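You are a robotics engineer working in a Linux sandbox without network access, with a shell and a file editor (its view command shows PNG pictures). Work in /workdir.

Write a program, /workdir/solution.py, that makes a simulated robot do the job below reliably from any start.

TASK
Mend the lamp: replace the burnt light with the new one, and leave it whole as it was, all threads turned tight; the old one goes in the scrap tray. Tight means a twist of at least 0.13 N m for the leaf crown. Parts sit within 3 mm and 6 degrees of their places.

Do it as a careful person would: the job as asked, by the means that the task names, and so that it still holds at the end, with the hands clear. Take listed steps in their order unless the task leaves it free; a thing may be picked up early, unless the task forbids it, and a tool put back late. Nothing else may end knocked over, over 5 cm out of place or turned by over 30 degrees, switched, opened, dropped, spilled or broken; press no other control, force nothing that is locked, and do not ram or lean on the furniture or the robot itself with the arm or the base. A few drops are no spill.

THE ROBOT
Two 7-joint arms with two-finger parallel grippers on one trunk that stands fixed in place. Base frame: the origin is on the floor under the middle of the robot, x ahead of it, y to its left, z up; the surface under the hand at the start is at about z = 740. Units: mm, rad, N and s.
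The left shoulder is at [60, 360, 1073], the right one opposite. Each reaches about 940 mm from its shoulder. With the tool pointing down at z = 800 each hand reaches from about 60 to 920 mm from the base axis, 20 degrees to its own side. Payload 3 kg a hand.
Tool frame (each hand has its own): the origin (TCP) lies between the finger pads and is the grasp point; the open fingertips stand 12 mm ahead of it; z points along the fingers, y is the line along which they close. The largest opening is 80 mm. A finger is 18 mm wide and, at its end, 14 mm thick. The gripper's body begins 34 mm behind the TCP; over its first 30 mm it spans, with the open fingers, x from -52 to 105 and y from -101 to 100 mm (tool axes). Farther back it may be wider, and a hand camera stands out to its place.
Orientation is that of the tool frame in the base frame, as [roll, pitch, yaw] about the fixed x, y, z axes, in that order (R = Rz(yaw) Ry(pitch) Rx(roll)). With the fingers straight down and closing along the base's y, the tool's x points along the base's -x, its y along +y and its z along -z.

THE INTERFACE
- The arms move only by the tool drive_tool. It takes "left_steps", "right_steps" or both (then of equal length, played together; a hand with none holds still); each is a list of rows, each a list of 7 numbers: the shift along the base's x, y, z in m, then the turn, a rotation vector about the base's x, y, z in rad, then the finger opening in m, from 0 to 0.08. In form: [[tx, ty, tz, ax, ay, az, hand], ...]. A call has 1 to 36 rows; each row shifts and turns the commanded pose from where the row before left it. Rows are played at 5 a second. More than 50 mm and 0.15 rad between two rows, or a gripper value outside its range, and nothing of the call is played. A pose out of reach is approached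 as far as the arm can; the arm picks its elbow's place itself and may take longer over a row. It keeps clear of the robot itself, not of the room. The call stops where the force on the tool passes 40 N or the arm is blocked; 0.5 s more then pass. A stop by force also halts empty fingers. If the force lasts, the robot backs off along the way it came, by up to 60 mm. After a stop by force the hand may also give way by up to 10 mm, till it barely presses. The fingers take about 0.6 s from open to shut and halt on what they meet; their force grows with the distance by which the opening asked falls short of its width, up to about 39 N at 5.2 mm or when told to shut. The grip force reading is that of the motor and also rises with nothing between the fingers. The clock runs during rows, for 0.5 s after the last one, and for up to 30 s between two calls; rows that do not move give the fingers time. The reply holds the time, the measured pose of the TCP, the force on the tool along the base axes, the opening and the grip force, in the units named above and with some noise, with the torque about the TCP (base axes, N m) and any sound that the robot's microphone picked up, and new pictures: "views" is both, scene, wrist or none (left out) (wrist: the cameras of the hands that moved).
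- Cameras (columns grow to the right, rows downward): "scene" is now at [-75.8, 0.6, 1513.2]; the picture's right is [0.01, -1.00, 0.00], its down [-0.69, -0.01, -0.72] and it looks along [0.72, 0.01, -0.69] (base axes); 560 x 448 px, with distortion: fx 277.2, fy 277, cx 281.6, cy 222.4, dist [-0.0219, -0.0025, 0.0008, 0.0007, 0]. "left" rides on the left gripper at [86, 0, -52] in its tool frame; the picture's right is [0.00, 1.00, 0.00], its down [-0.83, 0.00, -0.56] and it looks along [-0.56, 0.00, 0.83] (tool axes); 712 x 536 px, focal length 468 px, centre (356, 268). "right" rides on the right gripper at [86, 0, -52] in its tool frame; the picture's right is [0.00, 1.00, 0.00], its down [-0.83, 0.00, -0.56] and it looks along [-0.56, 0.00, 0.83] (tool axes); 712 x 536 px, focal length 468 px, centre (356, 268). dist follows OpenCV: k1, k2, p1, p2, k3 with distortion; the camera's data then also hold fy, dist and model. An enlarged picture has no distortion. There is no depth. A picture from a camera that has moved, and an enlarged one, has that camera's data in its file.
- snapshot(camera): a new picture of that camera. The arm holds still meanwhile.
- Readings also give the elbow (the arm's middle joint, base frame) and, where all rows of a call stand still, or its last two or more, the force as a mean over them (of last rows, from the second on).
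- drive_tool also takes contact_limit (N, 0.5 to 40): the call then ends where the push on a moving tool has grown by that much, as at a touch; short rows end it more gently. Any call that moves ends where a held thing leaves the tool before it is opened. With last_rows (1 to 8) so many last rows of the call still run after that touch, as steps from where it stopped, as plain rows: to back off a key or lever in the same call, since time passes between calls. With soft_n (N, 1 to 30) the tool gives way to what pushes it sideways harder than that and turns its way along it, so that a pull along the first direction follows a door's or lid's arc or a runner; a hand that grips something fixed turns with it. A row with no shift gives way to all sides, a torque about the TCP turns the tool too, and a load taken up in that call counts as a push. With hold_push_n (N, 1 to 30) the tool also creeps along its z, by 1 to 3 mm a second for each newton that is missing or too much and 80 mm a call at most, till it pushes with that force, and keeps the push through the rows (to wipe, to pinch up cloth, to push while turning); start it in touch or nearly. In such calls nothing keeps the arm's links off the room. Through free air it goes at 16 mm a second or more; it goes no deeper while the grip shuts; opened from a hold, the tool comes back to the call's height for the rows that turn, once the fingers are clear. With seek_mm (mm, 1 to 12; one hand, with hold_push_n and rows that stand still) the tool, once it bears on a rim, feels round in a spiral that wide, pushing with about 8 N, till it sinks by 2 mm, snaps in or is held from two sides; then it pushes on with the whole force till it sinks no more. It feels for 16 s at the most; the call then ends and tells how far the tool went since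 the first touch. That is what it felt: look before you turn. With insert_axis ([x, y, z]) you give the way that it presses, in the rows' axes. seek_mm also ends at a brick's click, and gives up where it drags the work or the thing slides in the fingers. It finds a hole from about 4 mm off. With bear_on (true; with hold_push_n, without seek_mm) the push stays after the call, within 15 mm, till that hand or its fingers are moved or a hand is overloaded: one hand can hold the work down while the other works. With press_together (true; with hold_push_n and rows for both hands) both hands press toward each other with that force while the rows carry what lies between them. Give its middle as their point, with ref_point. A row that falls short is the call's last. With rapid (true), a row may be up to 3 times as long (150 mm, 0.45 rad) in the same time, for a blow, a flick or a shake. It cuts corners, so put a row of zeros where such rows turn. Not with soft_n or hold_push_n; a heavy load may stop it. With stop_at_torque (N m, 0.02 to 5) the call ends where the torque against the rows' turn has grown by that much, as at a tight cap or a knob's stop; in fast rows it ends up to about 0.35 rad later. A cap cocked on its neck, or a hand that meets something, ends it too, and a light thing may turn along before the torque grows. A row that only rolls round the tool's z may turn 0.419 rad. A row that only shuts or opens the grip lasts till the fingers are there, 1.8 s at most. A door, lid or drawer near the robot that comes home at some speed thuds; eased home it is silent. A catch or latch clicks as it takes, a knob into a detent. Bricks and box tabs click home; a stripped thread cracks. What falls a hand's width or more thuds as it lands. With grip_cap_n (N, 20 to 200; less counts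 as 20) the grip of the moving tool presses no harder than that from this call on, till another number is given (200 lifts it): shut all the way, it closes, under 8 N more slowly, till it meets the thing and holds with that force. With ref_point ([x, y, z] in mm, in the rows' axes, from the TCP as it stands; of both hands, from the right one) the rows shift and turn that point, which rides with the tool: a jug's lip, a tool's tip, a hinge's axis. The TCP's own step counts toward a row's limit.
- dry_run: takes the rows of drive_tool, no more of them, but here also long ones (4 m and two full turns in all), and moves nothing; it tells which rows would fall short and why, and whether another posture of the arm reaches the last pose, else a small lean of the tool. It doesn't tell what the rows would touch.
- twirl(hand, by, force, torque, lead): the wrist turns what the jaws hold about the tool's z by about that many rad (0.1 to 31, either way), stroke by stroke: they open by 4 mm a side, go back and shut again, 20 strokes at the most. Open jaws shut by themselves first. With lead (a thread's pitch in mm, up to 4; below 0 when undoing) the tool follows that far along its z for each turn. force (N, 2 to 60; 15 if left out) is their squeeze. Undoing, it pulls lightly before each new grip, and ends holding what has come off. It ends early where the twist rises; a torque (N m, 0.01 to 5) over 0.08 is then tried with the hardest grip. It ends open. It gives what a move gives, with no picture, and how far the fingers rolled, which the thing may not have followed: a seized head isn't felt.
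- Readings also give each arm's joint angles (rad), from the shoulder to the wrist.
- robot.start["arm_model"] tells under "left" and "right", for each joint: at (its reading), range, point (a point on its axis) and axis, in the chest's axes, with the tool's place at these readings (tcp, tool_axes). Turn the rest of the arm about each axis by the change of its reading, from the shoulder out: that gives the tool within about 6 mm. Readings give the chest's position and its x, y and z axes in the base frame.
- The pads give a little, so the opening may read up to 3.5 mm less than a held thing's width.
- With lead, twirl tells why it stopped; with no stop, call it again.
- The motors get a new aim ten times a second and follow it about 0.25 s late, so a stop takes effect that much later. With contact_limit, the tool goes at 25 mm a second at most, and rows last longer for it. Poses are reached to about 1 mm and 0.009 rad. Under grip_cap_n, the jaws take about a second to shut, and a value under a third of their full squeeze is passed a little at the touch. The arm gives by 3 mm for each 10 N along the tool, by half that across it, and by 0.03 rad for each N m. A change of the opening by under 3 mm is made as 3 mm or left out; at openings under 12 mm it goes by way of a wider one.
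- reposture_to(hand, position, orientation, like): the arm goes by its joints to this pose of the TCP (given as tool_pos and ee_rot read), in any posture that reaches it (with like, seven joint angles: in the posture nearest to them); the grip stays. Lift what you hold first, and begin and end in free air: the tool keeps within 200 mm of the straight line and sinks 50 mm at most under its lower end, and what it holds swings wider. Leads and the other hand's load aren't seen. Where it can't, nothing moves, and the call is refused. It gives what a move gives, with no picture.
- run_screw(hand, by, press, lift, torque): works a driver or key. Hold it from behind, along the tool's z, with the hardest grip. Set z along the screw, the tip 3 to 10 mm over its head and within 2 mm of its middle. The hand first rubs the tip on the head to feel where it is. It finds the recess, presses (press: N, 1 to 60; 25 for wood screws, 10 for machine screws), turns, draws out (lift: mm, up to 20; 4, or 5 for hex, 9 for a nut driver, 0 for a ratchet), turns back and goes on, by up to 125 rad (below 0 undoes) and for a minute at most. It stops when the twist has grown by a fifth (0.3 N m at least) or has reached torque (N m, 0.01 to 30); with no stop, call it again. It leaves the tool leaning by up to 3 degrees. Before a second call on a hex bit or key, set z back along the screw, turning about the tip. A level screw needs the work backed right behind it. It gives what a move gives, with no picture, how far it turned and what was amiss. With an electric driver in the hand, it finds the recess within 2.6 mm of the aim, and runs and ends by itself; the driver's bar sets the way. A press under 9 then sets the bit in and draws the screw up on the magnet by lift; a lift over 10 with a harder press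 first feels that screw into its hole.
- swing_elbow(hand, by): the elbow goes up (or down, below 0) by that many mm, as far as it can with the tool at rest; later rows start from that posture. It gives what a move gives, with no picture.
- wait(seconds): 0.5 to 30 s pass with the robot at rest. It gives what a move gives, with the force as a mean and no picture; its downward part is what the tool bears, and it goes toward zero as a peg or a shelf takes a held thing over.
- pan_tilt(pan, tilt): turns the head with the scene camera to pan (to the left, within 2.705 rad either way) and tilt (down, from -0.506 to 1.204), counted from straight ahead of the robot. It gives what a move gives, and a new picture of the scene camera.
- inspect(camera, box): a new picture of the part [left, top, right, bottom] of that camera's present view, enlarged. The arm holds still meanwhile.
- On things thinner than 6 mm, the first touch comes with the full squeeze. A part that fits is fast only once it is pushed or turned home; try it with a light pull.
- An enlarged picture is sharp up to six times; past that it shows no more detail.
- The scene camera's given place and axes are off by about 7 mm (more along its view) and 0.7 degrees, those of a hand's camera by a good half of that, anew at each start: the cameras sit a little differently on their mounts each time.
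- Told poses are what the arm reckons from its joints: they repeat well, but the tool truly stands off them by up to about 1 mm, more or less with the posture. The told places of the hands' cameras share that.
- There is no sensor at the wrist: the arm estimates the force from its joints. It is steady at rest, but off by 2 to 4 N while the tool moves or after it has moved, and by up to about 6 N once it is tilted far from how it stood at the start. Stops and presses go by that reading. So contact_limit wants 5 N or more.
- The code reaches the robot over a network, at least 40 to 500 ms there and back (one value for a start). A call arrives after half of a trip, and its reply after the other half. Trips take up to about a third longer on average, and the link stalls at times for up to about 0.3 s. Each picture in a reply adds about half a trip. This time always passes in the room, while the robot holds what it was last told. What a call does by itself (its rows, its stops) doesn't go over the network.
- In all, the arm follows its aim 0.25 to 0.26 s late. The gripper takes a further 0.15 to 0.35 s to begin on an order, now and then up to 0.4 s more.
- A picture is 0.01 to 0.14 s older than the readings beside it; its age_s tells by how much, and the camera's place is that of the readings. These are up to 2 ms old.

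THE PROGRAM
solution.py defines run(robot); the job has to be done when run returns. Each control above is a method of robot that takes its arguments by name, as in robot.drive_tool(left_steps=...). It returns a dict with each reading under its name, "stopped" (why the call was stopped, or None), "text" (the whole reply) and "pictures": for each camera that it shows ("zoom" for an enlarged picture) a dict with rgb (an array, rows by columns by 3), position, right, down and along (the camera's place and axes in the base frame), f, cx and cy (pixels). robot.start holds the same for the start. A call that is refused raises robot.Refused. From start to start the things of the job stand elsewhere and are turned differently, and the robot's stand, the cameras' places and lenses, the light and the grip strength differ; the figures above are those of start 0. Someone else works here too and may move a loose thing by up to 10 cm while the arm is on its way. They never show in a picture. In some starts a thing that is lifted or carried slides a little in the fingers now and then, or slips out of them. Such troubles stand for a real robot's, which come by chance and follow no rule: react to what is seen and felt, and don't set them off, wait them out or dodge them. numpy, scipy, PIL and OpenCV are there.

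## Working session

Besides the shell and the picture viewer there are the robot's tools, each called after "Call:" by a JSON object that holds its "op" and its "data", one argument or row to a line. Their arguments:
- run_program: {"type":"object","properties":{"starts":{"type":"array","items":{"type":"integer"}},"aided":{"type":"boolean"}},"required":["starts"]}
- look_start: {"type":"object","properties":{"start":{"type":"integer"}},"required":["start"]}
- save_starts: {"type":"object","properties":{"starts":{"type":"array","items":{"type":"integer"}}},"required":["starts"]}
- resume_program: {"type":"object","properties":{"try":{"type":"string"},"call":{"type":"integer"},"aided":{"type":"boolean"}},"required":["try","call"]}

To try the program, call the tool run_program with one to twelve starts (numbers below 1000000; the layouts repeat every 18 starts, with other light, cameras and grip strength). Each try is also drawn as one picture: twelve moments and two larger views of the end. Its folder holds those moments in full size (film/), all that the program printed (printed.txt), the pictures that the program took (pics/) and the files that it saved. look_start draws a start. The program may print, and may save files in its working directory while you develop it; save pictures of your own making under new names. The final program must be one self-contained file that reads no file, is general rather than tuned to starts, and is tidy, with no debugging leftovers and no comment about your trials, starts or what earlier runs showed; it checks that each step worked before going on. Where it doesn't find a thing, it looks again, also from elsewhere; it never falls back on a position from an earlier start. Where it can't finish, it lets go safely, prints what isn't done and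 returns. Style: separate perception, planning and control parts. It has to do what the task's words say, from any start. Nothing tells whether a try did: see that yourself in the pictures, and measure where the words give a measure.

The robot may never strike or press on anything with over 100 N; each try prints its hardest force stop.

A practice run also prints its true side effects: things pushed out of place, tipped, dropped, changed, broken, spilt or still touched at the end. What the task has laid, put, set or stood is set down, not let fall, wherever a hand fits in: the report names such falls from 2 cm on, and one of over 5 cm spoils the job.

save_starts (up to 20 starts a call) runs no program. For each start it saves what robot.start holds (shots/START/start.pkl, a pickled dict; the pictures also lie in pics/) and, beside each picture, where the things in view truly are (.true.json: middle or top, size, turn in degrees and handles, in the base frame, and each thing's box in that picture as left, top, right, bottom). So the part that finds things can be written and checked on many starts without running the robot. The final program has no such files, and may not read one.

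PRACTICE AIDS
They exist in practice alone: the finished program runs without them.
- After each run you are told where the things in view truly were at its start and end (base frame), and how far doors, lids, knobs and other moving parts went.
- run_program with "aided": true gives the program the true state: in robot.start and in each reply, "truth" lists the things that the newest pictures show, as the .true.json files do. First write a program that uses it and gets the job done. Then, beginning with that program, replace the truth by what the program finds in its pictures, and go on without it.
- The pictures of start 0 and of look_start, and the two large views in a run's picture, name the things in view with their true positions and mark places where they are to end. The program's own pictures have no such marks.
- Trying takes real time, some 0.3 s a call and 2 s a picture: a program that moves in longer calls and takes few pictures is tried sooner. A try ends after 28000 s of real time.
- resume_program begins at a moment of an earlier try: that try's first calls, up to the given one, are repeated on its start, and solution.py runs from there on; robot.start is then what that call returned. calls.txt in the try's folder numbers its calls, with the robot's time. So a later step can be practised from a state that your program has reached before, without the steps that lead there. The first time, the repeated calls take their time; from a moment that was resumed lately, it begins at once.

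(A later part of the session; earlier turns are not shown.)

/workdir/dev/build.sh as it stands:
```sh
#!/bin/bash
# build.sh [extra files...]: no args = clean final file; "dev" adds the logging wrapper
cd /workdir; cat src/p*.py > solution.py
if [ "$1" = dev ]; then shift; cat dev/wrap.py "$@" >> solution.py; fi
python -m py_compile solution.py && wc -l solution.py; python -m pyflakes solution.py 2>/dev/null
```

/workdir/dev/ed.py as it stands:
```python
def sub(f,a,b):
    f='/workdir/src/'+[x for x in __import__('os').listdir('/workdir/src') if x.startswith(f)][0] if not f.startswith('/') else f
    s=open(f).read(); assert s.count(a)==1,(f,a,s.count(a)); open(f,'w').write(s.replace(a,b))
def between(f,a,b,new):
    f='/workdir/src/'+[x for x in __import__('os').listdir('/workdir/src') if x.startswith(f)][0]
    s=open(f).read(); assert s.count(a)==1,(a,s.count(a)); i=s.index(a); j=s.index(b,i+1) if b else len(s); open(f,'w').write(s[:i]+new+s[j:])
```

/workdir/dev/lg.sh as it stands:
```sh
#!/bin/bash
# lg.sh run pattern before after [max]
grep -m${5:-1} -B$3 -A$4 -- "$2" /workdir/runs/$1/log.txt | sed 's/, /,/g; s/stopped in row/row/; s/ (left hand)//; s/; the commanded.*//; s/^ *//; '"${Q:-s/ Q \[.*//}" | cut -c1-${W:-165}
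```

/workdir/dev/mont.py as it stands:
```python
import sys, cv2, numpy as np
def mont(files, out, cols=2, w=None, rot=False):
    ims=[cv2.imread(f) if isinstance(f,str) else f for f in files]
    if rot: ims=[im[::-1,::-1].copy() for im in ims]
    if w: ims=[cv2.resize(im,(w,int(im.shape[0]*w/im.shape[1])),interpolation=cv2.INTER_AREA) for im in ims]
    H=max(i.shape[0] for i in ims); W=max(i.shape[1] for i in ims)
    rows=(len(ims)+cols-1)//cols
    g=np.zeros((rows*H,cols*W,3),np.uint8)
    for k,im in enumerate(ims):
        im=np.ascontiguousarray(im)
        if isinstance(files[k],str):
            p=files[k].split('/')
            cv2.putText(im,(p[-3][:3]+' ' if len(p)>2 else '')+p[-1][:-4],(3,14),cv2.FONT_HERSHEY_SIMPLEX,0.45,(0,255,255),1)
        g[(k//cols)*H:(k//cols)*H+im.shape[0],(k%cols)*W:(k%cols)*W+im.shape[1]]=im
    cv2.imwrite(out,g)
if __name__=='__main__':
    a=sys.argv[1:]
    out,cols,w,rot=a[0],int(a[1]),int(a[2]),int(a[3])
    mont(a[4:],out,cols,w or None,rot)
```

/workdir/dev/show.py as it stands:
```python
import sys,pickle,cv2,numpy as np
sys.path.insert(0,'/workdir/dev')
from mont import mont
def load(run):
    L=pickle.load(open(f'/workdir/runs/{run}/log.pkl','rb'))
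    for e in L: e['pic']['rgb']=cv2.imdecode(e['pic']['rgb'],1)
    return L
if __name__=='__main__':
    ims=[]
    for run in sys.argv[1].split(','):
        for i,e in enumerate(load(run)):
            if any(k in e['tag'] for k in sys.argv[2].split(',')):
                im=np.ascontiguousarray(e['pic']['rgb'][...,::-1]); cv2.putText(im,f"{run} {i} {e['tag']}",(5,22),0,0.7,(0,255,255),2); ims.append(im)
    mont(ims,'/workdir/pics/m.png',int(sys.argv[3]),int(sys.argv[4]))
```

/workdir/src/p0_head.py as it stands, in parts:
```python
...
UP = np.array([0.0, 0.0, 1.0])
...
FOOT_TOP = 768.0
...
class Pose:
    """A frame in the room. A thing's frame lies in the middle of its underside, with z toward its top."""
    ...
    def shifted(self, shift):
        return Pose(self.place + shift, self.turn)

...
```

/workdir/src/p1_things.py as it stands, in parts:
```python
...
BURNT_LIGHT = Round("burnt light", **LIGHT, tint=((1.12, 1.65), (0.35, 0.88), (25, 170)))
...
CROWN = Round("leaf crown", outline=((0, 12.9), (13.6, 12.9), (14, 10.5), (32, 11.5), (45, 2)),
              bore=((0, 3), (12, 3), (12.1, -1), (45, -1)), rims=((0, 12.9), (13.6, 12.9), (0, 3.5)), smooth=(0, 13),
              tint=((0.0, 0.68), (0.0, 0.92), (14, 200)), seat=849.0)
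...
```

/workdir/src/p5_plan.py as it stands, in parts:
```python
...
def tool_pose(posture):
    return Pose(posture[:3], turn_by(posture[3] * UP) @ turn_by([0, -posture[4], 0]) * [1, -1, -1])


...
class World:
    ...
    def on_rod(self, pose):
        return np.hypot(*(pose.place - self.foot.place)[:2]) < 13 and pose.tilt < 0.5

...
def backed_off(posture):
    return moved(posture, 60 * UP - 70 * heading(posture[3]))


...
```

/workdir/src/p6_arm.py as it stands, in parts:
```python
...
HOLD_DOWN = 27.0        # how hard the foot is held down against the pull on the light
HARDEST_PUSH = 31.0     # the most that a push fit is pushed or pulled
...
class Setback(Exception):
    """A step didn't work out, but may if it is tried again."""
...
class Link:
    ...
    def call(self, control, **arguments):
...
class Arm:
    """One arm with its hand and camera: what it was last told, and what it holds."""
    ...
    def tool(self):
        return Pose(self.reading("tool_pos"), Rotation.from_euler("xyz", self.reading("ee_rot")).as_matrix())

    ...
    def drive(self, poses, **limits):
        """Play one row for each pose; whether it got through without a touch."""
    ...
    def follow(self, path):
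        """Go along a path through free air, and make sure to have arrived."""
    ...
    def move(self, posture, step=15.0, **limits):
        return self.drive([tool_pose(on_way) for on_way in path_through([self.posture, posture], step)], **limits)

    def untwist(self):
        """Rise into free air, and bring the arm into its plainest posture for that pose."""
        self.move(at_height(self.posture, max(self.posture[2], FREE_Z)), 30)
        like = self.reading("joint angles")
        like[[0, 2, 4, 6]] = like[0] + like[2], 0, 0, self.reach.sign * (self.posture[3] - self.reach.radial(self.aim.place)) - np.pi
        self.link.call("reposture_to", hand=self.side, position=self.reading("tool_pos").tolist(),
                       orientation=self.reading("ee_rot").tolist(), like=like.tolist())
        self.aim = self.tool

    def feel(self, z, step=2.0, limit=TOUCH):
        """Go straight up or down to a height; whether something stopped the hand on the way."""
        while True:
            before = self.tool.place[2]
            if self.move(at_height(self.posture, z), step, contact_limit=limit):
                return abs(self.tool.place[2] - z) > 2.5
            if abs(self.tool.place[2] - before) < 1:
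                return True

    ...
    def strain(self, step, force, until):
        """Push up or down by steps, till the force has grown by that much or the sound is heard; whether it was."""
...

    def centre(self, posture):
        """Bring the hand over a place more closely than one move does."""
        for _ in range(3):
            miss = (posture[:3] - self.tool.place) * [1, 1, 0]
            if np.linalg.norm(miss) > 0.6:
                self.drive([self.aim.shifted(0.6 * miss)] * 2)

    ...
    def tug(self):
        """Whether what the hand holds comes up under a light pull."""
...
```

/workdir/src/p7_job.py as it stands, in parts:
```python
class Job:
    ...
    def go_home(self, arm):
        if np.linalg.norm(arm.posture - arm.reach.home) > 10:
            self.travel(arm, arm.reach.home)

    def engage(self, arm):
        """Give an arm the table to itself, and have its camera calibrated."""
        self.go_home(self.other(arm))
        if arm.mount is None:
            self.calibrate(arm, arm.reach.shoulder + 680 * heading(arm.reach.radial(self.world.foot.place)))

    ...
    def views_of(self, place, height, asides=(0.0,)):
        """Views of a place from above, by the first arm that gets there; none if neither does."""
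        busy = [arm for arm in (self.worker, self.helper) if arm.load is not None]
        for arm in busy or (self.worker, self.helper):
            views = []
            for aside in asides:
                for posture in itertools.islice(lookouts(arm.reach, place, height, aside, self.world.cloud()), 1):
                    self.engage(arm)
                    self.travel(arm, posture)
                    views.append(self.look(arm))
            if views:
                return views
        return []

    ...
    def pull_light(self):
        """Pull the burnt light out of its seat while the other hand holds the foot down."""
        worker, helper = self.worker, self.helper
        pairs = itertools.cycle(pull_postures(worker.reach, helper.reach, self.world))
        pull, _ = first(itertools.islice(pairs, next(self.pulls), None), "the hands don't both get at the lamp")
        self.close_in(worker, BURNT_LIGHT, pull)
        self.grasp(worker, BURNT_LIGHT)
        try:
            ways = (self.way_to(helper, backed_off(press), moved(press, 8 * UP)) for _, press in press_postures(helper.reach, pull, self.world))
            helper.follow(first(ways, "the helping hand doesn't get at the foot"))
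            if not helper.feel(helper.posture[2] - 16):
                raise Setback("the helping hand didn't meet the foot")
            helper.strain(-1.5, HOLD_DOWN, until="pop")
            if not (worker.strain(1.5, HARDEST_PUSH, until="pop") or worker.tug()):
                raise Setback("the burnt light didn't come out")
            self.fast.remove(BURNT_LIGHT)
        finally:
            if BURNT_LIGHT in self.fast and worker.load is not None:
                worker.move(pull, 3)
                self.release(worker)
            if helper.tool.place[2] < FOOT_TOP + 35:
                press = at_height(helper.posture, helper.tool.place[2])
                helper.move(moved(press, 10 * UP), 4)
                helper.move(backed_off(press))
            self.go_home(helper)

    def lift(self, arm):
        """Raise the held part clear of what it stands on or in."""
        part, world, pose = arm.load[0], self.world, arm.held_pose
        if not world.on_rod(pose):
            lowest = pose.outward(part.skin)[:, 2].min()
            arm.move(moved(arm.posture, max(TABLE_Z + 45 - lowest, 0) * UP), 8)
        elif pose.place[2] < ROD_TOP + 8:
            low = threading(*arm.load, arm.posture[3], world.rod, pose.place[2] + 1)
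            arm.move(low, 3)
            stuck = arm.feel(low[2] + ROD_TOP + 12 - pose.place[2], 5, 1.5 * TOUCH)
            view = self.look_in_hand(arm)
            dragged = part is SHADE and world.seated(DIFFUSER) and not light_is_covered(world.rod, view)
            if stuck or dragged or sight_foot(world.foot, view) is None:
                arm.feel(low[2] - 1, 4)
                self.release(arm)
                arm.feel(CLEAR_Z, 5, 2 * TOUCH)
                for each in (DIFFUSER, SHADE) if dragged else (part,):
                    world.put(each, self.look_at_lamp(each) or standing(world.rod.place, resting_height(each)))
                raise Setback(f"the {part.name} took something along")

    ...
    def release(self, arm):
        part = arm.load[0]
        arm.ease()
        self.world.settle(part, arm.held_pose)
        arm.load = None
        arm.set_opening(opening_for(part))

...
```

```bash
cd /workdir/dev && python - <<'E'
from ed import *
between('p6','''        self.link.call("reposture_to"''','    def feel(self','''        self.link.call("reposture_to", hand=self.side, position=self.aim.place.tolist(),
                       orientation=Rotation.from_matrix(self.aim.turn).as_euler("xyz").tolist(), like=like.tolist())
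        self.follow([self.posture])

''')
sub('p6','''    def centre(self, posture):''','''    def bear_down(self, force):
        """Press on what the hand touches, and keep pressing."""
        self.drive([self.aim] * 15, hold_push_n=force, bear_on=True, insert_axis=[0, 0, -1])

    def rise_off(self):
        """Come up till the hand is clear of what it pressed on."""
        clear = self.tool.place[2] + 6
        for _ in range(10):
            if self.tool.place[2] < clear:
                self.drive([self.aim.shifted(6 * UP)] * 2)
        self.aim = Pose(self.tool.place, self.aim.turn)

    def centre(self, posture):''')
between('p7','''            helper.strain(-1.5, HOLD_DOWN''','''    def lift(self''','''            helper.bear_down(HOLD_DOWN)
            worker.strain(1.5, HARDEST_PUSH, until="pop")
            if not worker.tug():
                raise Setback("the burnt light didn't come out")
            self.fast.remove(BURNT_LIGHT)
        finally:
            if BURNT_LIGHT in self.fast and worker.load is not None:
                worker.move(pull, 3)
                self.release(worker)
            if helper.tool.place[2] < FOOT_TOP + 35:
                helper.rise_off()
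                helper.move(backed_off(helper.posture))
            self.go_home(helper)

''')
sub('p7','''        part, world, pose = arm.load[0], self.world, arm.held_pose
        if not world.on_rod(pose):''','''        self.engage(arm)
        part, world, pose = arm.load[0], self.world, arm.held_pose
        if not world.on_rod(pose):''')
sub('p7','''                raise Setback(f"the {part.name} took something along")''','''                self.fast |= {part} & {BURNT_LIGHT, CROWN}
                raise Setback(f"the {part.name} took something along")''')
E
cd /workdir; W=160 dev/lg.sh 018_start32 "PRINT" 7 0;  W=160 dev/lg.sh 018_start37 "took something" 0 24 2 | tail -24 | grep -v "PIC\|travel"
```

```text
#193 304 r go_home>travel [399.6,-499.9,1090.0] -1.2 -0.002 e [-0.4,0.1,0.0] F [-0.6,-0.1,-2.4] Mz 0.06 g 80.0 
#194 306 l scrap>lift [785.0,63.4,794.9] -1.59 0.717 e [-0.2,0.1,0.3] F [-3.1,0.1,-1.8] Mz 0.2 g 26.7 
#195 310 l lift>feel [785.0,63.1,888.9] -1.59 0.717 e [-0.2,-0.2,-0.6] F [-1.4,-1.3,-4.9] Mz 0.16 g 26.7 
#196 PIC 29 scrap>lift>look_in_hand>look
SEE pose_in_hand burnt light [784.7,60.2,871.8] tilt 0.1  ERR [-0.3,0.2] z 872.0 tilt 0 ag [0.7] 0.3s
SEE sight_foot lamp foot [785.0,60.9,740.0] tilt 0.0  ERR [-0.0,0.9] z 740.0 tilt 0 ag [] 0.1s
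#198 317 l carry>travel [631.3,24.0,882.0] 2.29 0.316 e [30.2,72.4,36.2] F [-1.6,-0.2,-1.0] Mz 0.02 g 0.0 heard: thud | row 26: the held thing left the tool
PRINT setback: the burnt light slipped out of the hand
#215 329 l recover>set_opening [596.8,91.2,905.6] -0.47 0.613 e [-0.2,-0.8,-0.1] F [-2.7,-3.6,1.6] Mz 0.16 g 75.6 
#216 330 l recover>feel [596.9,91.5,914.9] -0.47 0.613 e [-0.1,-0.5,-0.1] F [-1.9,-4.0,0.2] Mz 0.08 g 75.6 
#217 332 l close_in>set_opening [596.8,91.5,915.0] -0.47 0.613 e [-0.2,-0.5,0.0] F [-1.9,-3.9,0.3] Mz 0.06 g 45.5 
SEE find_again burnt light [635.8,9.1,770.4] tilt 0.0  ERR [0.8,0.1] z 768.0 tilt 0 ag [0.66] 0.1s
#221 334 l pick>close_in [633.1,10.5,884.1] -0.54 0.695 e [0.0,-0.7,0.1] F [0.1,-3.2,-1.2] Mz 0.02 g 45.5 
#222 339 l close_in>feel [633.2,10.9,787.2] -0.54 0.695 e [0.1,-0.3,-0.5] F [-2.4,-2.9,-1.1] Mz 0.09 g 45.5 
#223 340 l grasp>set_opening [633.2,11.0,787.4] -0.55 0.695 e [0.1,-0.2,-0.3] F [-2.4,-2.8,-1.4] Mz 0.15 g 26.7 
SEE pose_in_hand burnt light [635.7,9.2,770.5] tilt 0.1  ERR [0.7,0.2] z 768.0 tilt 0 ag [0.45] 0.3s
#225 342 l scrap>lift [633.3,11.0,787.4] -0.55 0.695 e [0.2,0.2,-1.0] F [-2.9,-3.2,-4.3] Mz 0.13 g 26.7 
#226 347 l lift>feel [633.3,11.1,889.1] -0.55 0.693 e [0.2,0.3,0.2] F [-0.1,-3.6,-6.9] Mz -0.07 g 26.7 
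SEE pose_in_hand burnt light [635.6,9.3,870.6] tilt 0.1  ERR [0.6,0.3] z 870.0 tilt 0 ag [0.55] 0.3s
SEE sight_foot lamp foot None ag [] 0.0s
#228 353 l lift>feel [632.6,10.6,787.7] -0.55 0.695 e [-0.5,-0.2,0.3] F [-1.0,-2.0,-9.3] Mz 0.06 g 26.7 
#229 354 l release>ease [632.8,10.5,787.9] -0.55 0.695 e [-0.3,-0.3,0.2] F [-1.0,-1.8,-9.4] Mz 0.08 g 26.7 
#230 356 l release>set_opening [632.8,10.1,787.3] -0.55 0.695 e [-0.3,-0.7,-0.4] F [-0.3,-2.0,-2.8] Mz -0.09 g 45.5 
#231 362 l lift>feel [633.3,10.3,915.1] -0.55 0.695 e [0.2,-0.5,0.1] F [-0.6,-2.9,-1.4] Mz 0.26 g 45.5 
SEE sight_foot lamp foot [635.9,8.1,740.0] tilt 0.0  ERR [-0.1,-0.9] z 740.0 tilt 0 ag [] 0.1s
SEE find_on_rod burnt light [635.8,8.2,768.1] tilt 0.0  ERR [-0.2,-0.8] z 768.0 tilt 0 ag [0.75] 0.1s
```

```bash
cat > /workdir/dev/drops.py <<'E'


# ---- development only: let go of parts on purpose, to practise the recovery ----
_follow=Arm.follow; _D={}
def _dropping(self,path):
    if not _D:
        _D['rng']=np.random.default_rng(int(self.first_picture['rgb'].sum())); _D['at']=set(_D['rng'].choice(10,2,replace=False)); _D['n']=0
    if self.load is not None and len(path)>4:
        _D['n']+=1
        if _D['n']-1 in _D['at']:
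            k=int(_D['rng'].integers(1,len(path))); load,self.load=self.load,None
            rows=self.rows([tool_pose(p) for p in path[:k+3]][:34])[self.side+'_steps']
            for r in rows[-3:]: r[6]=(2*load[0].radius+6)/1000
            self.link.call('drive_tool',**{self.side+'_steps':rows+[[0]*6+[rows[-1][6]]]*2}); self.aim=self.tool
            self.link.call('drive_tool',**{self.side+'_steps':[[0]*7]})
            self.lost=(load[0],self.tool.place)
            raise Setback(f'the DROP {load[0].name} {self.tool.place.round().tolist()}')
    return _follow(self,path)
Arm.follow=_dropping
E
cd /workdir; dev/build.sh dev dev/drops.py
```

```text
1889 solution.py
```

Call:
{"op": "run_program", "data": {
  "starts": [1,2,3,4,5,6,7,8,9,10,11,12],
  "aided": true
}}

```text
start 1: the program ran to its end; ended at 802 s after 476 calls; force stops 0; side effects: none; picture: runs/020_start1/film.png
truly, at the start (base frame, mm): citrine shade middle [635.0, 10.0, 804.0], turned -90.0 degrees; brass collar middle [635.0, 10.0, 842.0], turned -90.0 degrees; new light middle [669.0, -133.0, 748.0], turned 95.0 degrees; leaf crown middle [635.0, 10.0, 871.0], turned -90.0 degrees; scrap tray top [625.0, -240.0, 744.0], turned -90.0 degrees; scrap tray middle [625.0, -240.0, 751.0], turned -90.0 degrees; marble lamp foot middle [635.0, 10.0, 800.0], turned -90.0 degrees
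truly, at the end (base frame, mm): citrine shade middle [635.0, 11.0, 804.0], turned -89.0 degrees; brass collar middle [635.0, 10.0, 842.0], turned -88.0 degrees; leaf crown middle [635.0, 10.0, 871.0], turned 22.0 degrees; burnt light middle [626.0, -240.0, 752.0], turned -33.0 degrees; scrap tray top [625.0, -241.0, 744.0], turned -90.0 degrees
189 citrine shade didn't come to rest where it should; 326 DROP new light [644.0, -36.0, 901.0]; 368 new light has moved; 383 new light has moved; 420 DROP new light [467.0, -29.0, 786.0]; 796 done: the lamp is mended;

start 2: the program ran to its end; ended at 808 s after 489 calls; force stops 0; side effects: none; picture: runs/020_start2/film.png
truly, at the start (base frame, mm): citrine shade middle [685.0, 110.0, 804.0], turned -90.0 degrees; brass collar middle [685.0, 110.0, 842.0], turned -90.0 degrees; new light middle [752.0, -86.0, 748.0], turned 58.0 degrees; leaf crown middle [685.0, 110.0, 871.0], turned -90.0 degrees; scrap tray top [644.0, -128.0, 744.0], turned 126.0 degrees; scrap tray middle [644.0, -128.0, 751.0], turned 126.0 degrees; marble lamp foot middle [685.0, 110.0, 800.0], turned -90.0 degrees
truly, at the end (base frame, mm): citrine shade middle [686.0, 110.0, 804.0], turned -91.0 degrees; brass collar middle [647.0, 82.0, 775.0], turned -148.0 degrees; leaf crown middle [685.0, 110.0, 871.0], turned 1.0 degrees; burnt light middle [644.0, -126.0, 752.0], turned 23.0 degrees; scrap tray top [644.0, -128.0, 744.0], turned 126.0 degrees
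462 DROP brass collar [684.0, 112.0, 900.0]; 486 DROP leaf crown [587.0, 163.0, 852.0]; 554 leaf crown didn't come to rest where it should; 562 leaf crown didn't come to rest where it should; 802 done: the lamp is mended;

start 3: the program ran to its end; ended at 590 s after 409 calls; force stops 0; side effects: none; picture: runs/020_start3/film.png
truly, at the start (base frame, mm): citrine shade middle [785.0, 10.0, 804.0], turned -90.0 degrees; brass collar middle [785.0, 10.0, 842.0], turned -90.0 degrees; new light middle [649.0, -51.0, 748.0], turned 151.0 degrees; leaf crown middle [785.0, 10.0, 871.0], turned -90.0 degrees; scrap tray top [761.0, -230.0, 744.0], turned -56.0 degrees
truly, at the end (base frame, mm): frosted diffuser middle [784.0, 10.0, 798.0], turned -90.0 degrees; citrine shade middle [586.0, 18.0, 776.0], turned -167.0 degrees; brass collar middle [755.0, 187.0, 747.0], turned -78.0 degrees; leaf crown middle [659.0, 115.0, 762.0], turned 151.0 degrees; burnt light middle [762.0, -229.0, 752.0], turned -23.0 degrees; scrap tray top [761.0, -230.0, 744.0], turned -56.0 degrees
430 DROP citrine shade [706.0, 49.0, 950.0]; 470 DROP citrine shade [742.0, 30.0, 977.0]; 501 citrine shade has moved; 530 lamp's foot has moved; 537 lamp's foot has moved; 569 not done: put on the citrine shade; put on the brass collar;;

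start 4: the program ran to its end; ended at 634 s after 551 calls; force stops 0; side effects: pine burnt is still touched; picture: runs/020_start4/film.png
truly, at the start (base frame, mm): citrine shade middle [785.0, 160.0, 804.0], turned -90.0 degrees; brass collar middle [785.0, 160.0, 842.0], turned -90.0 degrees; new light middle [645.0, 48.0, 748.0], turned 108.0 degrees; leaf crown middle [785.0, 160.0, 871.0], turned -90.0 degrees; scrap tray top [775.0, -90.0, 744.0], turned -90.0 degrees; scrap tray middle [775.0, -90.0, 751.0], turned -90.0 degrees; marble lamp foot middle [785.0, 160.0, 800.0], turned -90.0 degrees
truly, at the end (base frame, mm): frosted diffuser middle [778.0, 403.0, 770.0], turned -72.0 degrees; citrine shade middle [586.0, 332.0, 776.0], turned -142.0 degrees; brass collar middle [610.0, 165.0, 747.0], turned -96.0 degrees; new light middle [645.0, 48.0, 748.0], turned 108.0 degrees; leaf crown middle [706.0, 309.0, 762.0], turned 160.0 degrees; burnt light middle [398.0, 496.0, 1082.0], turned 60.0 degrees; scrap tray top [775.0, -90.0, 744.0], turned -90.0 degrees
205 DROP citrine shade [585.0, 285.0, 839.0]; 284 citrine shade slipped out of the hand; 330 citrine shade has moved; 351 citrine shade slipped out of the hand; 441 DROP frosted diffuser [778.0, 312.0, 881.0]; 555 setback: reposture_to was refused: it found no way; 562 setback: reposture_to was refused: it found no way; 618 not done: put the burnt light in the scrap tray; fit the new;

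start 5: the program ran to its end; ended at 725 s after 427 calls; force stops 0; side effects: none; picture: runs/020_start5/film.png
truly, at the start (base frame, mm): citrine shade middle [735.0, 110.0, 804.0], turned -90.0 degrees; brass collar middle [735.0, 110.0, 842.0], turned -90.0 degrees; new light middle [754.0, -18.0, 748.0], turned 24.0 degrees; leaf crown middle [735.0, 110.0, 871.0], turned -90.0 degrees; scrap tray top [725.0, -140.0, 744.0], turned -90.0 degrees; scrap tray middle [725.0, -140.0, 751.0], turned -90.0 degrees
truly, at the end (base frame, mm): citrine shade middle [736.0, 110.0, 804.0], turned -53.0 degrees; brass collar middle [736.0, 110.0, 842.0], turned -89.0 degrees; leaf crown middle [735.0, 110.0, 871.0], turned 43.0 degrees; burnt light middle [725.0, -140.0, 752.0], turned -21.0 degrees; scrap tray top [725.0, -140.0, 744.0], turned -90.0 degrees
184 DROP citrine shade [728.0, 285.0, 840.0]; 349 DROP burnt light [722.0, -140.0, 774.0]; 521 leaf crown isn't where it was; 719 done: the lamp is mended;

start 6: the program ran to its end; ended at 780 s after 419 calls; force stops 0; side effects: none; picture: runs/020_start6/film.png
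truly, at the start (base frame, mm): citrine shade middle [635.0, 160.0, 804.0], turned -90.0 degrees; brass collar middle [635.0, 160.0, 842.0], turned -90.0 degrees; new light middle [523.0, 114.0, 748.0], turned 66.0 degrees; leaf crown middle [635.0, 160.0, 871.0], turned -90.0 degrees; scrap tray top [519.0, -16.0, 744.0], turned -107.0 degrees; scrap tray middle [519.0, -16.0, 751.0], turned -107.0 degrees; marble lamp foot middle [635.0, 160.0, 800.0], turned -90.0 degrees
truly, at the end (base frame, mm): citrine shade middle [635.0, 159.0, 804.0], turned -90.0 degrees; brass collar middle [635.0, 159.0, 842.0], turned -90.0 degrees; leaf crown middle [635.0, 160.0, 871.0], turned 18.0 degrees; burnt light middle [519.0, -17.0, 752.0], turned 21.0 degrees; scrap tray top [519.0, -16.0, 744.0], turned -107.0 degrees
392 DROP new light [633.0, 160.0, 891.0]; 559 DROP brass collar [653.0, 29.0, 900.0]; 774 done: the lamp is mended;

start 7: the program ran to its end; ended at 714 s after 453 calls; force stops 0; side effects: none; picture: runs/020_start7/film.png
truly, at the start (base frame, mm): citrine shade middle [685.0, 10.0, 804.0], turned -90.0 degrees; brass collar middle [685.0, 10.0, 842.0], turned -90.0 degrees; new light middle [596.0, 124.0, 748.0], turned -78.0 degrees; leaf crown middle [685.0, 10.0, 871.0], turned -90.0 degrees; scrap tray top [675.0, -240.0, 744.0], turned -90.0 degrees; marble lamp foot middle [685.0, 10.0, 800.0], turned -90.0 degrees; scrap tray middle [675.0, -240.0, 751.0], turned -90.0 degrees
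truly, at the end (base frame, mm): citrine shade middle [685.0, 9.0, 804.0], turned -91.0 degrees; brass collar middle [685.0, 9.0, 842.0], turned -91.0 degrees; leaf crown middle [685.0, 10.0, 871.0], turned 17.0 degrees; burnt light middle [676.0, -242.0, 752.0], turned 117.0 degrees; scrap tray top [676.0, -240.0, 744.0], turned -90.0 degrees
287 DROP burnt light [601.0, -52.0, 895.0]; 333 new light isn't where it was; 447 DROP frosted diffuser [574.0, -32.0, 897.0]; 708 done: the lamp is mended;

start 8: the program ran to its end; ended at 785 s after 882 calls; force stops 0; side effects: pine burnt was dropped, not set down; picture: runs/020_start8/film.png
truly, at the start (base frame, mm): citrine shade middle [635.0, 160.0, 804.0], turned -90.0 degrees; brass collar middle [635.0, 160.0, 842.0], turned -90.0 degrees; new light middle [675.0, 40.0, 748.0], turned -130.0 degrees; leaf crown middle [635.0, 160.0, 871.0], turned -90.0 degrees; scrap tray top [598.0, -68.0, 744.0], turned 178.0 degrees; marble lamp foot middle [635.0, 160.0, 800.0], turned -90.0 degrees; scrap tray middle [598.0, -68.0, 751.0], turned 178.0 degrees; pineapple lamp leaflet middle [941.0, 173.0, 873.0], turned -96.0 degrees
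truly, at the end (base frame, mm): frosted diffuser middle [634.0, 404.0, 770.0], turned -67.0 degrees; citrine shade middle [730.0, 308.0, 776.0], turned -76.0 degrees; brass collar middle [514.0, 43.0, 747.0], turned -73.0 degrees; new light middle [675.0, 40.0, 748.0], turned -130.0 degrees; leaf crown middle [563.0, 308.0, 762.0], turned 162.0 degrees; burnt light middle [623.0, 122.0, 776.0], turned -116.0 degrees; scrap tray top [598.0, -68.0, 744.0], turned 178.0 degrees
148 DROP brass collar [537.0, 68.0, 900.0]; 329 DROP burnt light [613.0, 98.0, 891.0]; 395 right hand finds no free way; 471 right hand finds no free way; 648 left arm fell short; 668 left arm fell short; 776 not done: put the burnt light in the scrap tray; fit the new;

start 9: the program ran to its end; ended at 597 s after 445 calls; force stops 1, the hardest at 40 N; side effects: none; picture: runs/020_start9/film.png
truly, at the start (base frame, mm): citrine shade middle [735.0, 110.0, 804.0], turned -90.0 degrees; brass collar middle [735.0, 110.0, 842.0], turned -90.0 degrees; new light middle [821.0, 6.0, 748.0], turned -62.0 degrees; leaf crown middle [735.0, 110.0, 871.0], turned -90.0 degrees; scrap tray top [704.0, -53.0, 744.0], turned -88.0 degrees; scrap tray middle [704.0, -53.0, 751.0], turned -88.0 degrees; marble lamp foot middle [735.0, 110.0, 800.0], turned -90.0 degrees
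truly, at the end (base frame, mm): frosted diffuser middle [735.0, 108.0, 798.0], turned -90.0 degrees; citrine shade middle [657.0, 380.0, 776.0], turned -67.0 degrees; brass collar middle [561.0, 116.0, 747.0], turned -95.0 degrees; leaf crown middle [656.0, 259.0, 762.0], turned 159.0 degrees; burnt light middle [704.0, -54.0, 752.0], turned -38.0 degrees; scrap tray top [705.0, -54.0, 744.0], turned -89.0 degrees; marble lamp foot middle [735.0, 109.0, 800.0], turned -90.0 degrees; pineapple lamp leaflet middle [981.0, 231.0, 873.0], turned -85.0 degrees
296 setback: stopped in row 3 (right hand): the force ; 394 DROP new light [777.0, 60.0, 900.0]; 501 citrine shade isn't where it was; 529 left arm fell short; 531 left arm fell short; 570 not done: put on the citrine shade; put on the brass collar;;

start 10: the program ran to its end; ended at 578 s after 547 calls; force stops 0; side effects: none; picture: runs/020_start10/film.png
truly, at the start (base frame, mm): citrine shade middle [785.0, 160.0, 804.0], turned -90.0 degrees; brass collar middle [785.0, 160.0, 842.0], turned -90.0 degrees; new light middle [835.0, 42.0, 748.0], turned -44.0 degrees; leaf crown middle [785.0, 160.0, 871.0], turned -90.0 degrees; scrap tray top [676.0, -25.0, 744.0], turned -130.0 degrees; scrap tray middle [676.0, -25.0, 751.0], turned -130.0 degrees
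truly, at the end (base frame, mm): frosted diffuser middle [785.0, 160.0, 798.0], turned -100.0 degrees; citrine shade middle [616.0, 277.0, 768.0], turned 82.0 degrees; brass collar middle [609.0, 164.0, 747.0], turned -95.0 degrees; leaf crown middle [707.0, 308.0, 762.0], turned 160.0 degrees; burnt light middle [676.0, -25.0, 752.0], turned -46.0 degrees; scrap tray top [676.0, -25.0, 744.0], turned -130.0 degrees; marble lamp foot middle [785.0, 160.0, 800.0], turned -90.0 degrees; scrap tray middle [676.0, -25.0, 751.0], turned -130.0 degrees
419 DROP citrine shade [784.0, 160.0, 933.0]; 516 left arm fell short; 522 left arm fell short; 563 not done: put on the citrine shade; put on the brass collar;;

start 11: the program ran to its end; ended at 820 s after 417 calls; force stops 0; side effects: none; picture: runs/020_start11/film.png
truly, at the start (base frame, mm): citrine shade middle [785.0, 10.0, 804.0], turned -90.0 degrees; brass collar middle [785.0, 10.0, 842.0], turned -90.0 degrees; new light middle [654.0, -220.0, 748.0], turned -146.0 degrees; leaf crown middle [785.0, 10.0, 871.0], turned -90.0 degrees; scrap tray top [807.0, -127.0, 744.0], turned -109.0 degrees; marble lamp foot middle [785.0, 10.0, 800.0], turned -90.0 degrees
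truly, at the end (base frame, mm): citrine shade middle [785.0, 9.0, 804.0], turned -89.0 degrees; brass collar middle [785.0, 9.0, 842.0], turned -88.0 degrees; leaf crown middle [785.0, 10.0, 871.0], turned 24.0 degrees; burnt light middle [798.0, -124.0, 752.0], turned -27.0 degrees; scrap tray top [808.0, -127.0, 744.0], turned -109.0 degrees
188 DROP brass collar [633.0, -75.0, 799.0]; 298 DROP frosted diffuser [643.0, 33.0, 881.0]; 814 done: the lamp is mended;

start 12: the program ran to its end; ended at 417 s after 286 calls; force stops 0; side effects: none; picture: runs/020_start12/film.png
truly, at the start (base frame, mm): citrine shade middle [735.0, 60.0, 804.0], turned -90.0 degrees; brass collar middle [735.0, 60.0, 842.0], turned -90.0 degrees; new light middle [714.0, -68.0, 748.0], turned -120.0 degrees; leaf crown middle [735.0, 60.0, 871.0], turned -90.0 degrees; scrap tray top [669.0, -157.0, 744.0], turned -1.0 degrees; scrap tray middle [669.0, -157.0, 751.0], turned -1.0 degrees; marble lamp foot middle [735.0, 60.0, 800.0], turned -90.0 degrees
truly, at the end (base frame, mm): frosted diffuser middle [634.0, 308.0, 770.0], turned -76.0 degrees; citrine shade middle [730.0, 236.0, 776.0], turned -77.0 degrees; brass collar middle [586.0, -28.0, 747.0], turned -102.0 degrees; new light middle [734.0, 30.0, 776.0], turned -97.0 degrees; leaf crown middle [585.0, 141.0, 762.0], turned 149.0 degrees; burnt light middle [670.0, -158.0, 752.0], turned -43.0 degrees; scrap tray top [669.0, -158.0, 744.0], turned -1.0 degrees
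325 DROP new light [733.0, 60.0, 892.0]; 403 setback: no hand gets at the new light; 410 setback: no hand gets at the new light; 410 not done: fit the new light; put on the frosted diffuser; pu;
```

```bash
cd /workdir; W=170 dev/lg.sh 020_start2 "DROP brass" 0 14 | grep -v travel; cat dev/pick.py; grep -n "SEE find_on_rod leaf\|fingers rolled" runs/020_start2/log.txt | sed 's/ Q \[.*//; s/e \[.*g / /' | cut -c1-170 | tail -12
```

```text
PRINT setback: the DROP brass collar [684.0,112.0,900.0]
#291 463 l recover>set_opening [683.6,111.7,899.6] -0.39 0.204 e [0.0,-0.1,0.0] F [1.3,0.7,-2.0] Mz 0.0 g 30.0 
#292 465 l recover>feel [683.5,111.8,915.2] -0.39 0.201 e [-0.1,0.0,0.2] F [0.8,-1.4,-1.9] Mz -0.07 g 30.0 
#295 PIC 50 locate>look_at_lamp>views_of>look
SEE sight_foot lamp foot [684.6,110.4,740.0] tilt 0.0  ERR [-0.4,0.4] z 740.0 tilt 0 ag [] 0.1s
SEE find_on_rod brass collar [685.0,111.8,835.9] tilt 0.0  ERR [38.0,29.8] z 768.0 tilt 0 ag [0.58] 0.1s
#296 469 l close_in>set_opening [633.3,185.7,906.2] -0.29 0.621 e [0.1,-0.0,0.5] F [2.6,-2.2,-0.5] Mz 0.19 g 44.0 
#299 PIC 51 screw_on>thread>fetch>pick>close_in>look
SEE find_again leaf crown [538.0,188.5,740.1] tilt 0.0  ERR [0.0,0.5] z 740.0 tilt 0 ag [0.4] 0.1s
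#300 473 l pick>close_in [537.8,188.0,807.4] -0.35 0.0 e [-0.2,-0.5,0.3] F [2.7,-0.6,-0.7] Mz 0.15 g 44.0 
#301 475 l close_in>feel [537.7,187.8,757.4] -0.35 0.0 e [-0.3,-0.7,0.3] F [0.4,-1.7,-0.4] Mz 0.0 g 44.0 
#302 476 l close_in>centre [537.6,188.9,757.5] -0.35 0.0 e [-0.6,0.0,0.4] F [0.9,-1.5,0.1] Mz 0.01 g 44.0 
#303 478 l grasp>set_opening [537.6,189.0,757.3] -0.35 0.0 e [-0.6,0.1,0.2] F [0.9,-1.8,0.4] Mz 0.01 g 26.2 
import sys,cv2,numpy as np
sys.path.insert(0,'/workdir/dev')
from show import load; from mont import mont
ims=[];C={}
for a in sys.argv[3:]:
    run,ii=a.split(':')
    if run not in C: C[run]=load(run)
    for i in ii.split(','):
        e=C[run][int(i)]; im=np.ascontiguousarray(e['pic']['rgb'][...,::-1]); cv2.putText(im,f"{run} {i} {e['tag']}",(5,22),0,0.7,(0,255,255),2); ims.append(im)
mont(ims,'/workdir/pics/m.png',int(sys.argv[1]),int(sys.argv[2]))
465:#451 686 l screw_on>tighten [685.0, 109.8, 868.9] 0.62 -0.002  41.7 fingers rolled: 3.194 | strokes: 2
469:#455 699 l screw_on>tighten [685.0, 110.4, 868.4] 0.62 0.0  41.6 fingers rolled: 3.194 | strokes: 2
473:#459 712 l screw_on>tighten [684.7, 110.2, 868.1] 0.62 -0.005  41.4 fingers rolled: 3.194 | strokes: 2
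477:#463 725 l screw_on>tighten [685.2, 111.1, 867.6] 0.62 -0.002  41.0 fingers rolled: 3.194 | strokes: 2
481:#467 739 l screw_on>tighten [685.0, 110.3, 867.2] 0.62 -0.005  41.0 fingers rolled: 3.194 | strokes: 2
485:#471 752 l screw_on>tighten [685.1, 110.5, 867.4] 0.62 -0.002  41.4 fingers rolled: 3.194 | strokes: 2
489:#475 772 l screw_on>tighten [684.9, 109.9, 866.4] 3.07 0.004  41.6 fingers rolled: 1.641 | strokes: 3 | stopped: the twist at the wrist rose to the torque asked for
493:#479 788 l screw_on>tighten [685.4, 110.3, 866.3] -2.64 0.0  41.7 fingers rolled: 0.035 | strokes: 2 | stopped: the twist at the wrist rose to the torque asked for
499:     SEE find_on_rod leaf crown [684.9, 110.1, 849.4] tilt 0.0  ERR [-0.1, 0.1] z 849.0 tilt 0 ag [0.69] 0.0s
```

```bash
cd /workdir; grep -n "PIC.*check_seat" runs/020_start6/log.txt; python dev/pick.py 2 600 020_start2:50 020_start6:$(grep "PIC.*check_seat" runs/020_start6/log.txt | tail -2 | head -1 | awk '{print $3}'); cat dev/lib.py; cat dev/t_rod.py
```

```text
269:#268 PIC 47 fit_light>check_seat>look_at_lamp>views_of>look
295:#291 PIC 51 put_on>check_seat>look_at_lamp>views_of>look
319:#312 PIC 55 put_on>check_seat>look_at_lamp>views_of>look
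367:#357 PIC 64 put_on>check_seat>look_at_lamp>views_of>look
427:#414 PIC 68 screw_on>check_seat>look_at_lamp>views_of>look
import sys,glob,time,pickle,os
os.environ['OMP_NUM_THREADS']=os.environ['OPENBLAS_NUM_THREADS']='1'
sys.path.insert(0,'/workdir/dev'); os.chdir('/workdir')
from show import load
from mont import mont
for _f in sorted(glob.glob('src/p*.py')): exec(compile(open(_f).read(),_f,'exec'))
np.set_printoptions(suppress=True,precision=2,linewidth=200)
MOUNTS=pickle.load(open('dev/mounts.pkl','rb'))
BY={s.name:s for s in (NEW_LIGHT,BURNT_LIGHT,DIFFUSER,SHADE,COLLAR,CROWN,FOOT,TRAY)}
def truth(e,name):
    for t in e['truth'] or []:
        if t['name']==name and 'centre' in t: return t
def frames(pat):
    for f in sorted(glob.glob(f'runs/{pat}/log.pkl')):
        run=f.split('/')[1]; L=load(run)
        if run not in MOUNTS:
            MOUNTS[run]=calibrate_mount([e['pic'] for e in L if e['side']=='left' and e['tag'] in('start','cal')],np.ones(3)); pickle.dump(MOUNTS,open('dev/mounts.pkl','wb'))
        bal=white_balance([e['pic'] for e in L if e['side']=='left' and e['tag'] in('start','cal')])
        for i,e in enumerate(L):
            if e['side']=='left':
                e['run'],e['i']=run,i; e['view']=View(e['pic'],MOUNTS[run] if MOUNTS[run] is not None else np.zeros(6),bal); yield e
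def crop(view,items,text='',size=320,half=None):
    pts=[edges_in(view,s,p)[1] for s,p in items]; a=np.concatenate(pts); c=(a.min(0)+a.max(0))/2; h=half or max(40,np.ptp(a,axis=0).max()*0.6)
    k=size/2/h; im=cv2.warpAffine(np.ascontiguousarray(view.rgb[...,::-1]),np.array([[k,0,size/2-k*c[0]],[0,k,size/2-k*c[1]]]),(size,size),flags=cv2.INTER_CUBIC)
    for q in (a-c)*k+size/2: cv2.circle(im,tuple(int(v) for v in np.round(q*16)),14,(255,0,255),-1,cv2.LINE_AA,4)
    cv2.putText(im,text,(3,13),0,0.42,(0,255,255),1,cv2.LINE_AA); return im
def shots(pat):
    for f in sorted(glob.glob(f'runs/{pat}/log.pkl')):
        run=f.split('/')[1]
        for i,e in enumerate(load(run)):
            if e['side']!='scene' and e['mount'] is not None:
                e['run'],e['i']=run,i; e['view']=v=View(e['pic'],e['mount'],e['balance']); e['tool']=Pose(e['p'],e['R'])
                e['parts']={BY[k]:Pose(*p) for k,p in e['parts'].items()}; v.known=dict(e['parts'])
                for k in('foot','tray'): e[k]=e[k] and Pose(*e[k])
                if e['load']: e['load']=(BY[e['load'][0]],Pose(*e['load'][1])); v.known[e['load'][0]]=e['tool']@e['load'][1]
                yield e
def true_pose(e,part):
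    t=truth(e,part.name); return t and standing(t['centre'],t['foot_top_z'][0])
def world_of(run):
    L=load(run); k=[i for i,e in enumerate(L) if e['foot']][0]; e=L[k]; W=World(); W.foot=Pose(*e['foot']); W.tray=Pose(*e['tray'])
    vs=[View(x['pic'],balance=white_balance([x['pic']])) if x['side']=='scene' else View(x['pic'],e['mount'],e['balance']) for x in L[:k]]
    W.bare=np.any([bare_mat(v.above_fingers() if i else v,W.grid) for i,v in enumerate(vs)],0); W.map_table(W.bare); W.views=vs; return W
from lib import *
import collections
ims=[];S=collections.defaultdict(list)
for e in frames('009*'):
    t=truth(e,'marble lamp foot')
    if t is None or t['tilt']>1 or np.hypot(*(e['p'][:2]-t['centre'][:2]))>12: continue
    if not (e['tag'].startswith(('hover','seated','lifted','over'))): continue
    v=e['view']
    for p in (NEW_LIGHT,BURNT_LIGHT,DIFFUSER,SHADE,COLLAR,CROWN):
        u=truth(e,p.name)
        if u: v.known[p]=standing(u['centre'],u['foot_top_z'][0])
    true=standing(t['centre'],740,np.radians(t['yaw']))
    foot=fit_block(FOOT,[true.shifted(np.array([1.5,-1,0]))],5,[v.with_picture(v.rgb[:FINGERS_ROW])])
    vis=not e['tag'].startswith(('lifted','over')) and 'crown' not in e['tag'] or e['tag'] in('lifted leaf crown',)
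    fit=best_fit(ROD,[standing(true.place+[1,-1,0],768)],disc(4,0.4),[v],leeway((3,3,0.05)))
    S[e['tag']].append([*((foot.place-true.place)[:2] if foot else [np.nan]*2),*((fit.pose.place-true.place)[:2] if vis else [np.nan]*2),fit.agreement])
    if vis and len(ims)<48 and e['run'][-1] in '8356': 
        im=crop(v,[(Round('t',ROD.outline,ROD.bore,ROD.rims,(0,0)),fit.pose)],f"{e['run'][9:]} {e['i']} {fit.agreement:.2f}",200,half=45); ims.append(im)
for k,a in S.items():
    a=np.array(a); print(k,len(a),'foot miss',np.isnan(a[:,0]).sum(),'mean',np.nanmean(a,0),'sd',np.nanstd(a,0),'max',np.nanmax(abs(a),0)[:4],'minagree',a[:,4].min().round(2))
mont(ims,'pics/m.png',8)
```

View /workdir/pics/m.png

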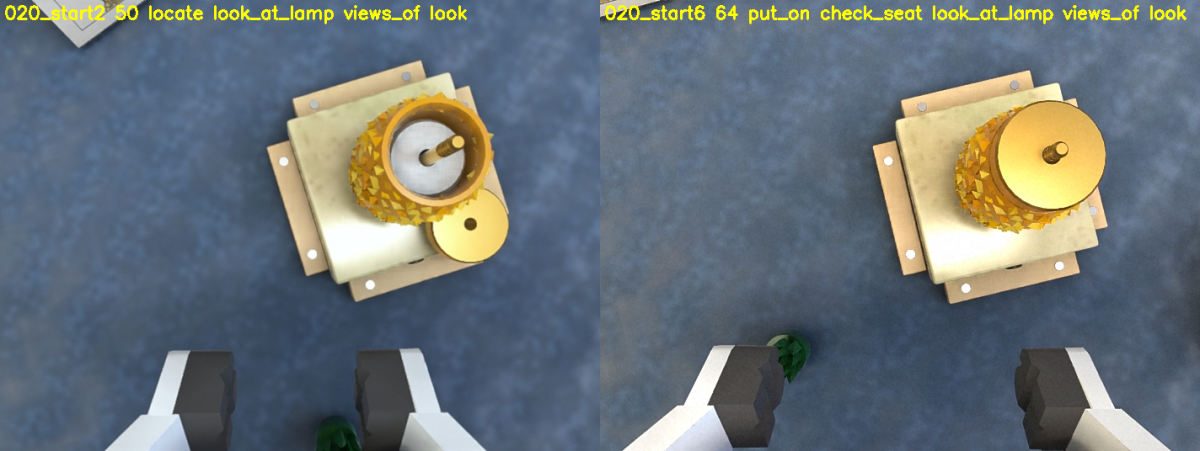

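```bash
cd /workdir; f() { echo "== $1"; W=${5:-150} dev/lg.sh $1 "$2" $3 $4 | grep -v "views_of>travel\|views_of>look" | sed 's/ e \[[^]]*\]//; s/ Mz [-0-9.]*//; s/stops so far: [^|]*//'; }; f 020_start12 "DROP new" 0 32; f 020_start9 "PRINT setback: stopped" 10 0; f 020_start9 "fell short" 12 1 230
```

```text
== 020_start12
PRINT setback: the DROP new light [733.0,60.0,892.0]
#214 326 l recover>set_opening [733.1,60.6,891.5] -0.42 0.606 F [0.0,-0.4,-0.8] g 30.0 
#215 328 l recover>feel [733.4,60.6,914.5] -0.42 0.606 F [-0.1,0.6,-1.5] g 30.0 
SEE sight_foot lamp foot [735.2,59.3,740.0] tilt 0.0  ERR [0.2,0.3] z 740.0 tilt 0 ag [] 0.1s
SEE find_on_rod new light None ag [0.3] 0.1s
SEE find_part new light [737.0,27.5,770.1] tilt 17.0  ERR [1.3,-1.1] z 768.0 tilt 0 ag [0.49] 2.2s
SEE find_part new light None ag [] 0.2s
SEE find_part new light [736.8,28.7,771.1] tilt 13.5  ERR [1.1,-0.8] z 768.0 tilt 0 ag [0.4] 1.8s
SEE find_part new light None ag [] 0.1s
SEE find_part new light None ag [] 0.1s
SEE find_part new light None ag [] 0.1s
SEE find_part new light [869.9,52.3,753.4] tilt 86.0  ERR [143.3,23.1] z 768.0 tilt 0 ag [0.45] 1.0s
== 020_start9
#172 279 l pull_light>strain [735.0,113.4,784.9] -1.35 0.801 F [0.4,1.6,-12.1] g 26.1 right_still pressing with: 27
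#173 280 l pull_light>strain [734.6,113.2,785.2] -1.35 0.801 F [2.1,-0.5,-15.4] g 26.1 right_still pressing with: 27
#174 282 l pull_light>strain [734.9,112.2,787.1] -1.35 0.805 F [-0.9,-1.6,0.9] g 26.1 heard: pop | 
#175 282 l pick>pull_light [734.7,113.2,786.0] -1.36 0.798 F [-0.3,-2.5,3.5] g 26.1 
#176 283 l release>ease [734.8,113.2,786.1] -1.36 0.796 F [-0.2,-2.3,2.2] g 26.1 
#177 285 l release>set_opening [735.0,113.9,785.2] -1.36 0.796 F [-0.6,-2.8,-0.1] g 46.1 
#178 286 r pull_light>rise_off [693.6,79.7,786.4] 1.54 0.809 F [3.7,0.5,0.1] g 80.0 
#179 287 r pull_light>rise_off [693.6,79.6,793.0] 1.54 0.809 F [3.0,0.4,0.1] g 80.0 
#180 289 r pick>pull_light [691.8,8.9,852.7] 1.54 0.809 F [2.2,1.1,0.9] g 80.0 
#182 296 r go_home>travel [399.6,-500.3,1090.1] -1.17 0.005 F [1.5,-0.5,0.6] g 80.0 
PRINT setback: row 3 (right hand): the force on the tool passed its limit at 40 N (the readings are from after the stop)
== 020_start9
SEE find_part citrine shade None ag [] 0.1s
SEE find_part citrine shade [657.2,319.2,742.1] tilt 0.0  ERR [0.2,0.2] z 740.0 tilt 0 ag [0.8] 0.5s
SEE find_part citrine shade [657.4,319.6,740.7] tilt 0.0  ERR [0.4,0.6] z 740.0 tilt 0 ag [0.71] 8.1s
#323 525 l close_in>set_opening [585.4,403.2,837.7] 0.08 0.614 F [0.4,-1.7,1.2] g 74.8 
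#325 528 l close_in>travel [654.0,319.3,849.6] -0.07 0.304 F [0.8,-2.0,0.2] g 74.8 
#326 529 l close_in>travel [653.9,319.4,849.6] -0.07 0.305 F [0.8,-2.0,0.3] g 74.8 left hand out of reach,approached as far as the arm can: row 1 (row 1: joint 5,6 at its end (1 is at the shoulder); shor
PRINT setback: the left arm fell short
#327 530 l recover>set_opening [653.8,319.4,849.3] -0.07 0.309 F [0.1,-1.5,-0.3] g 79.7 
```

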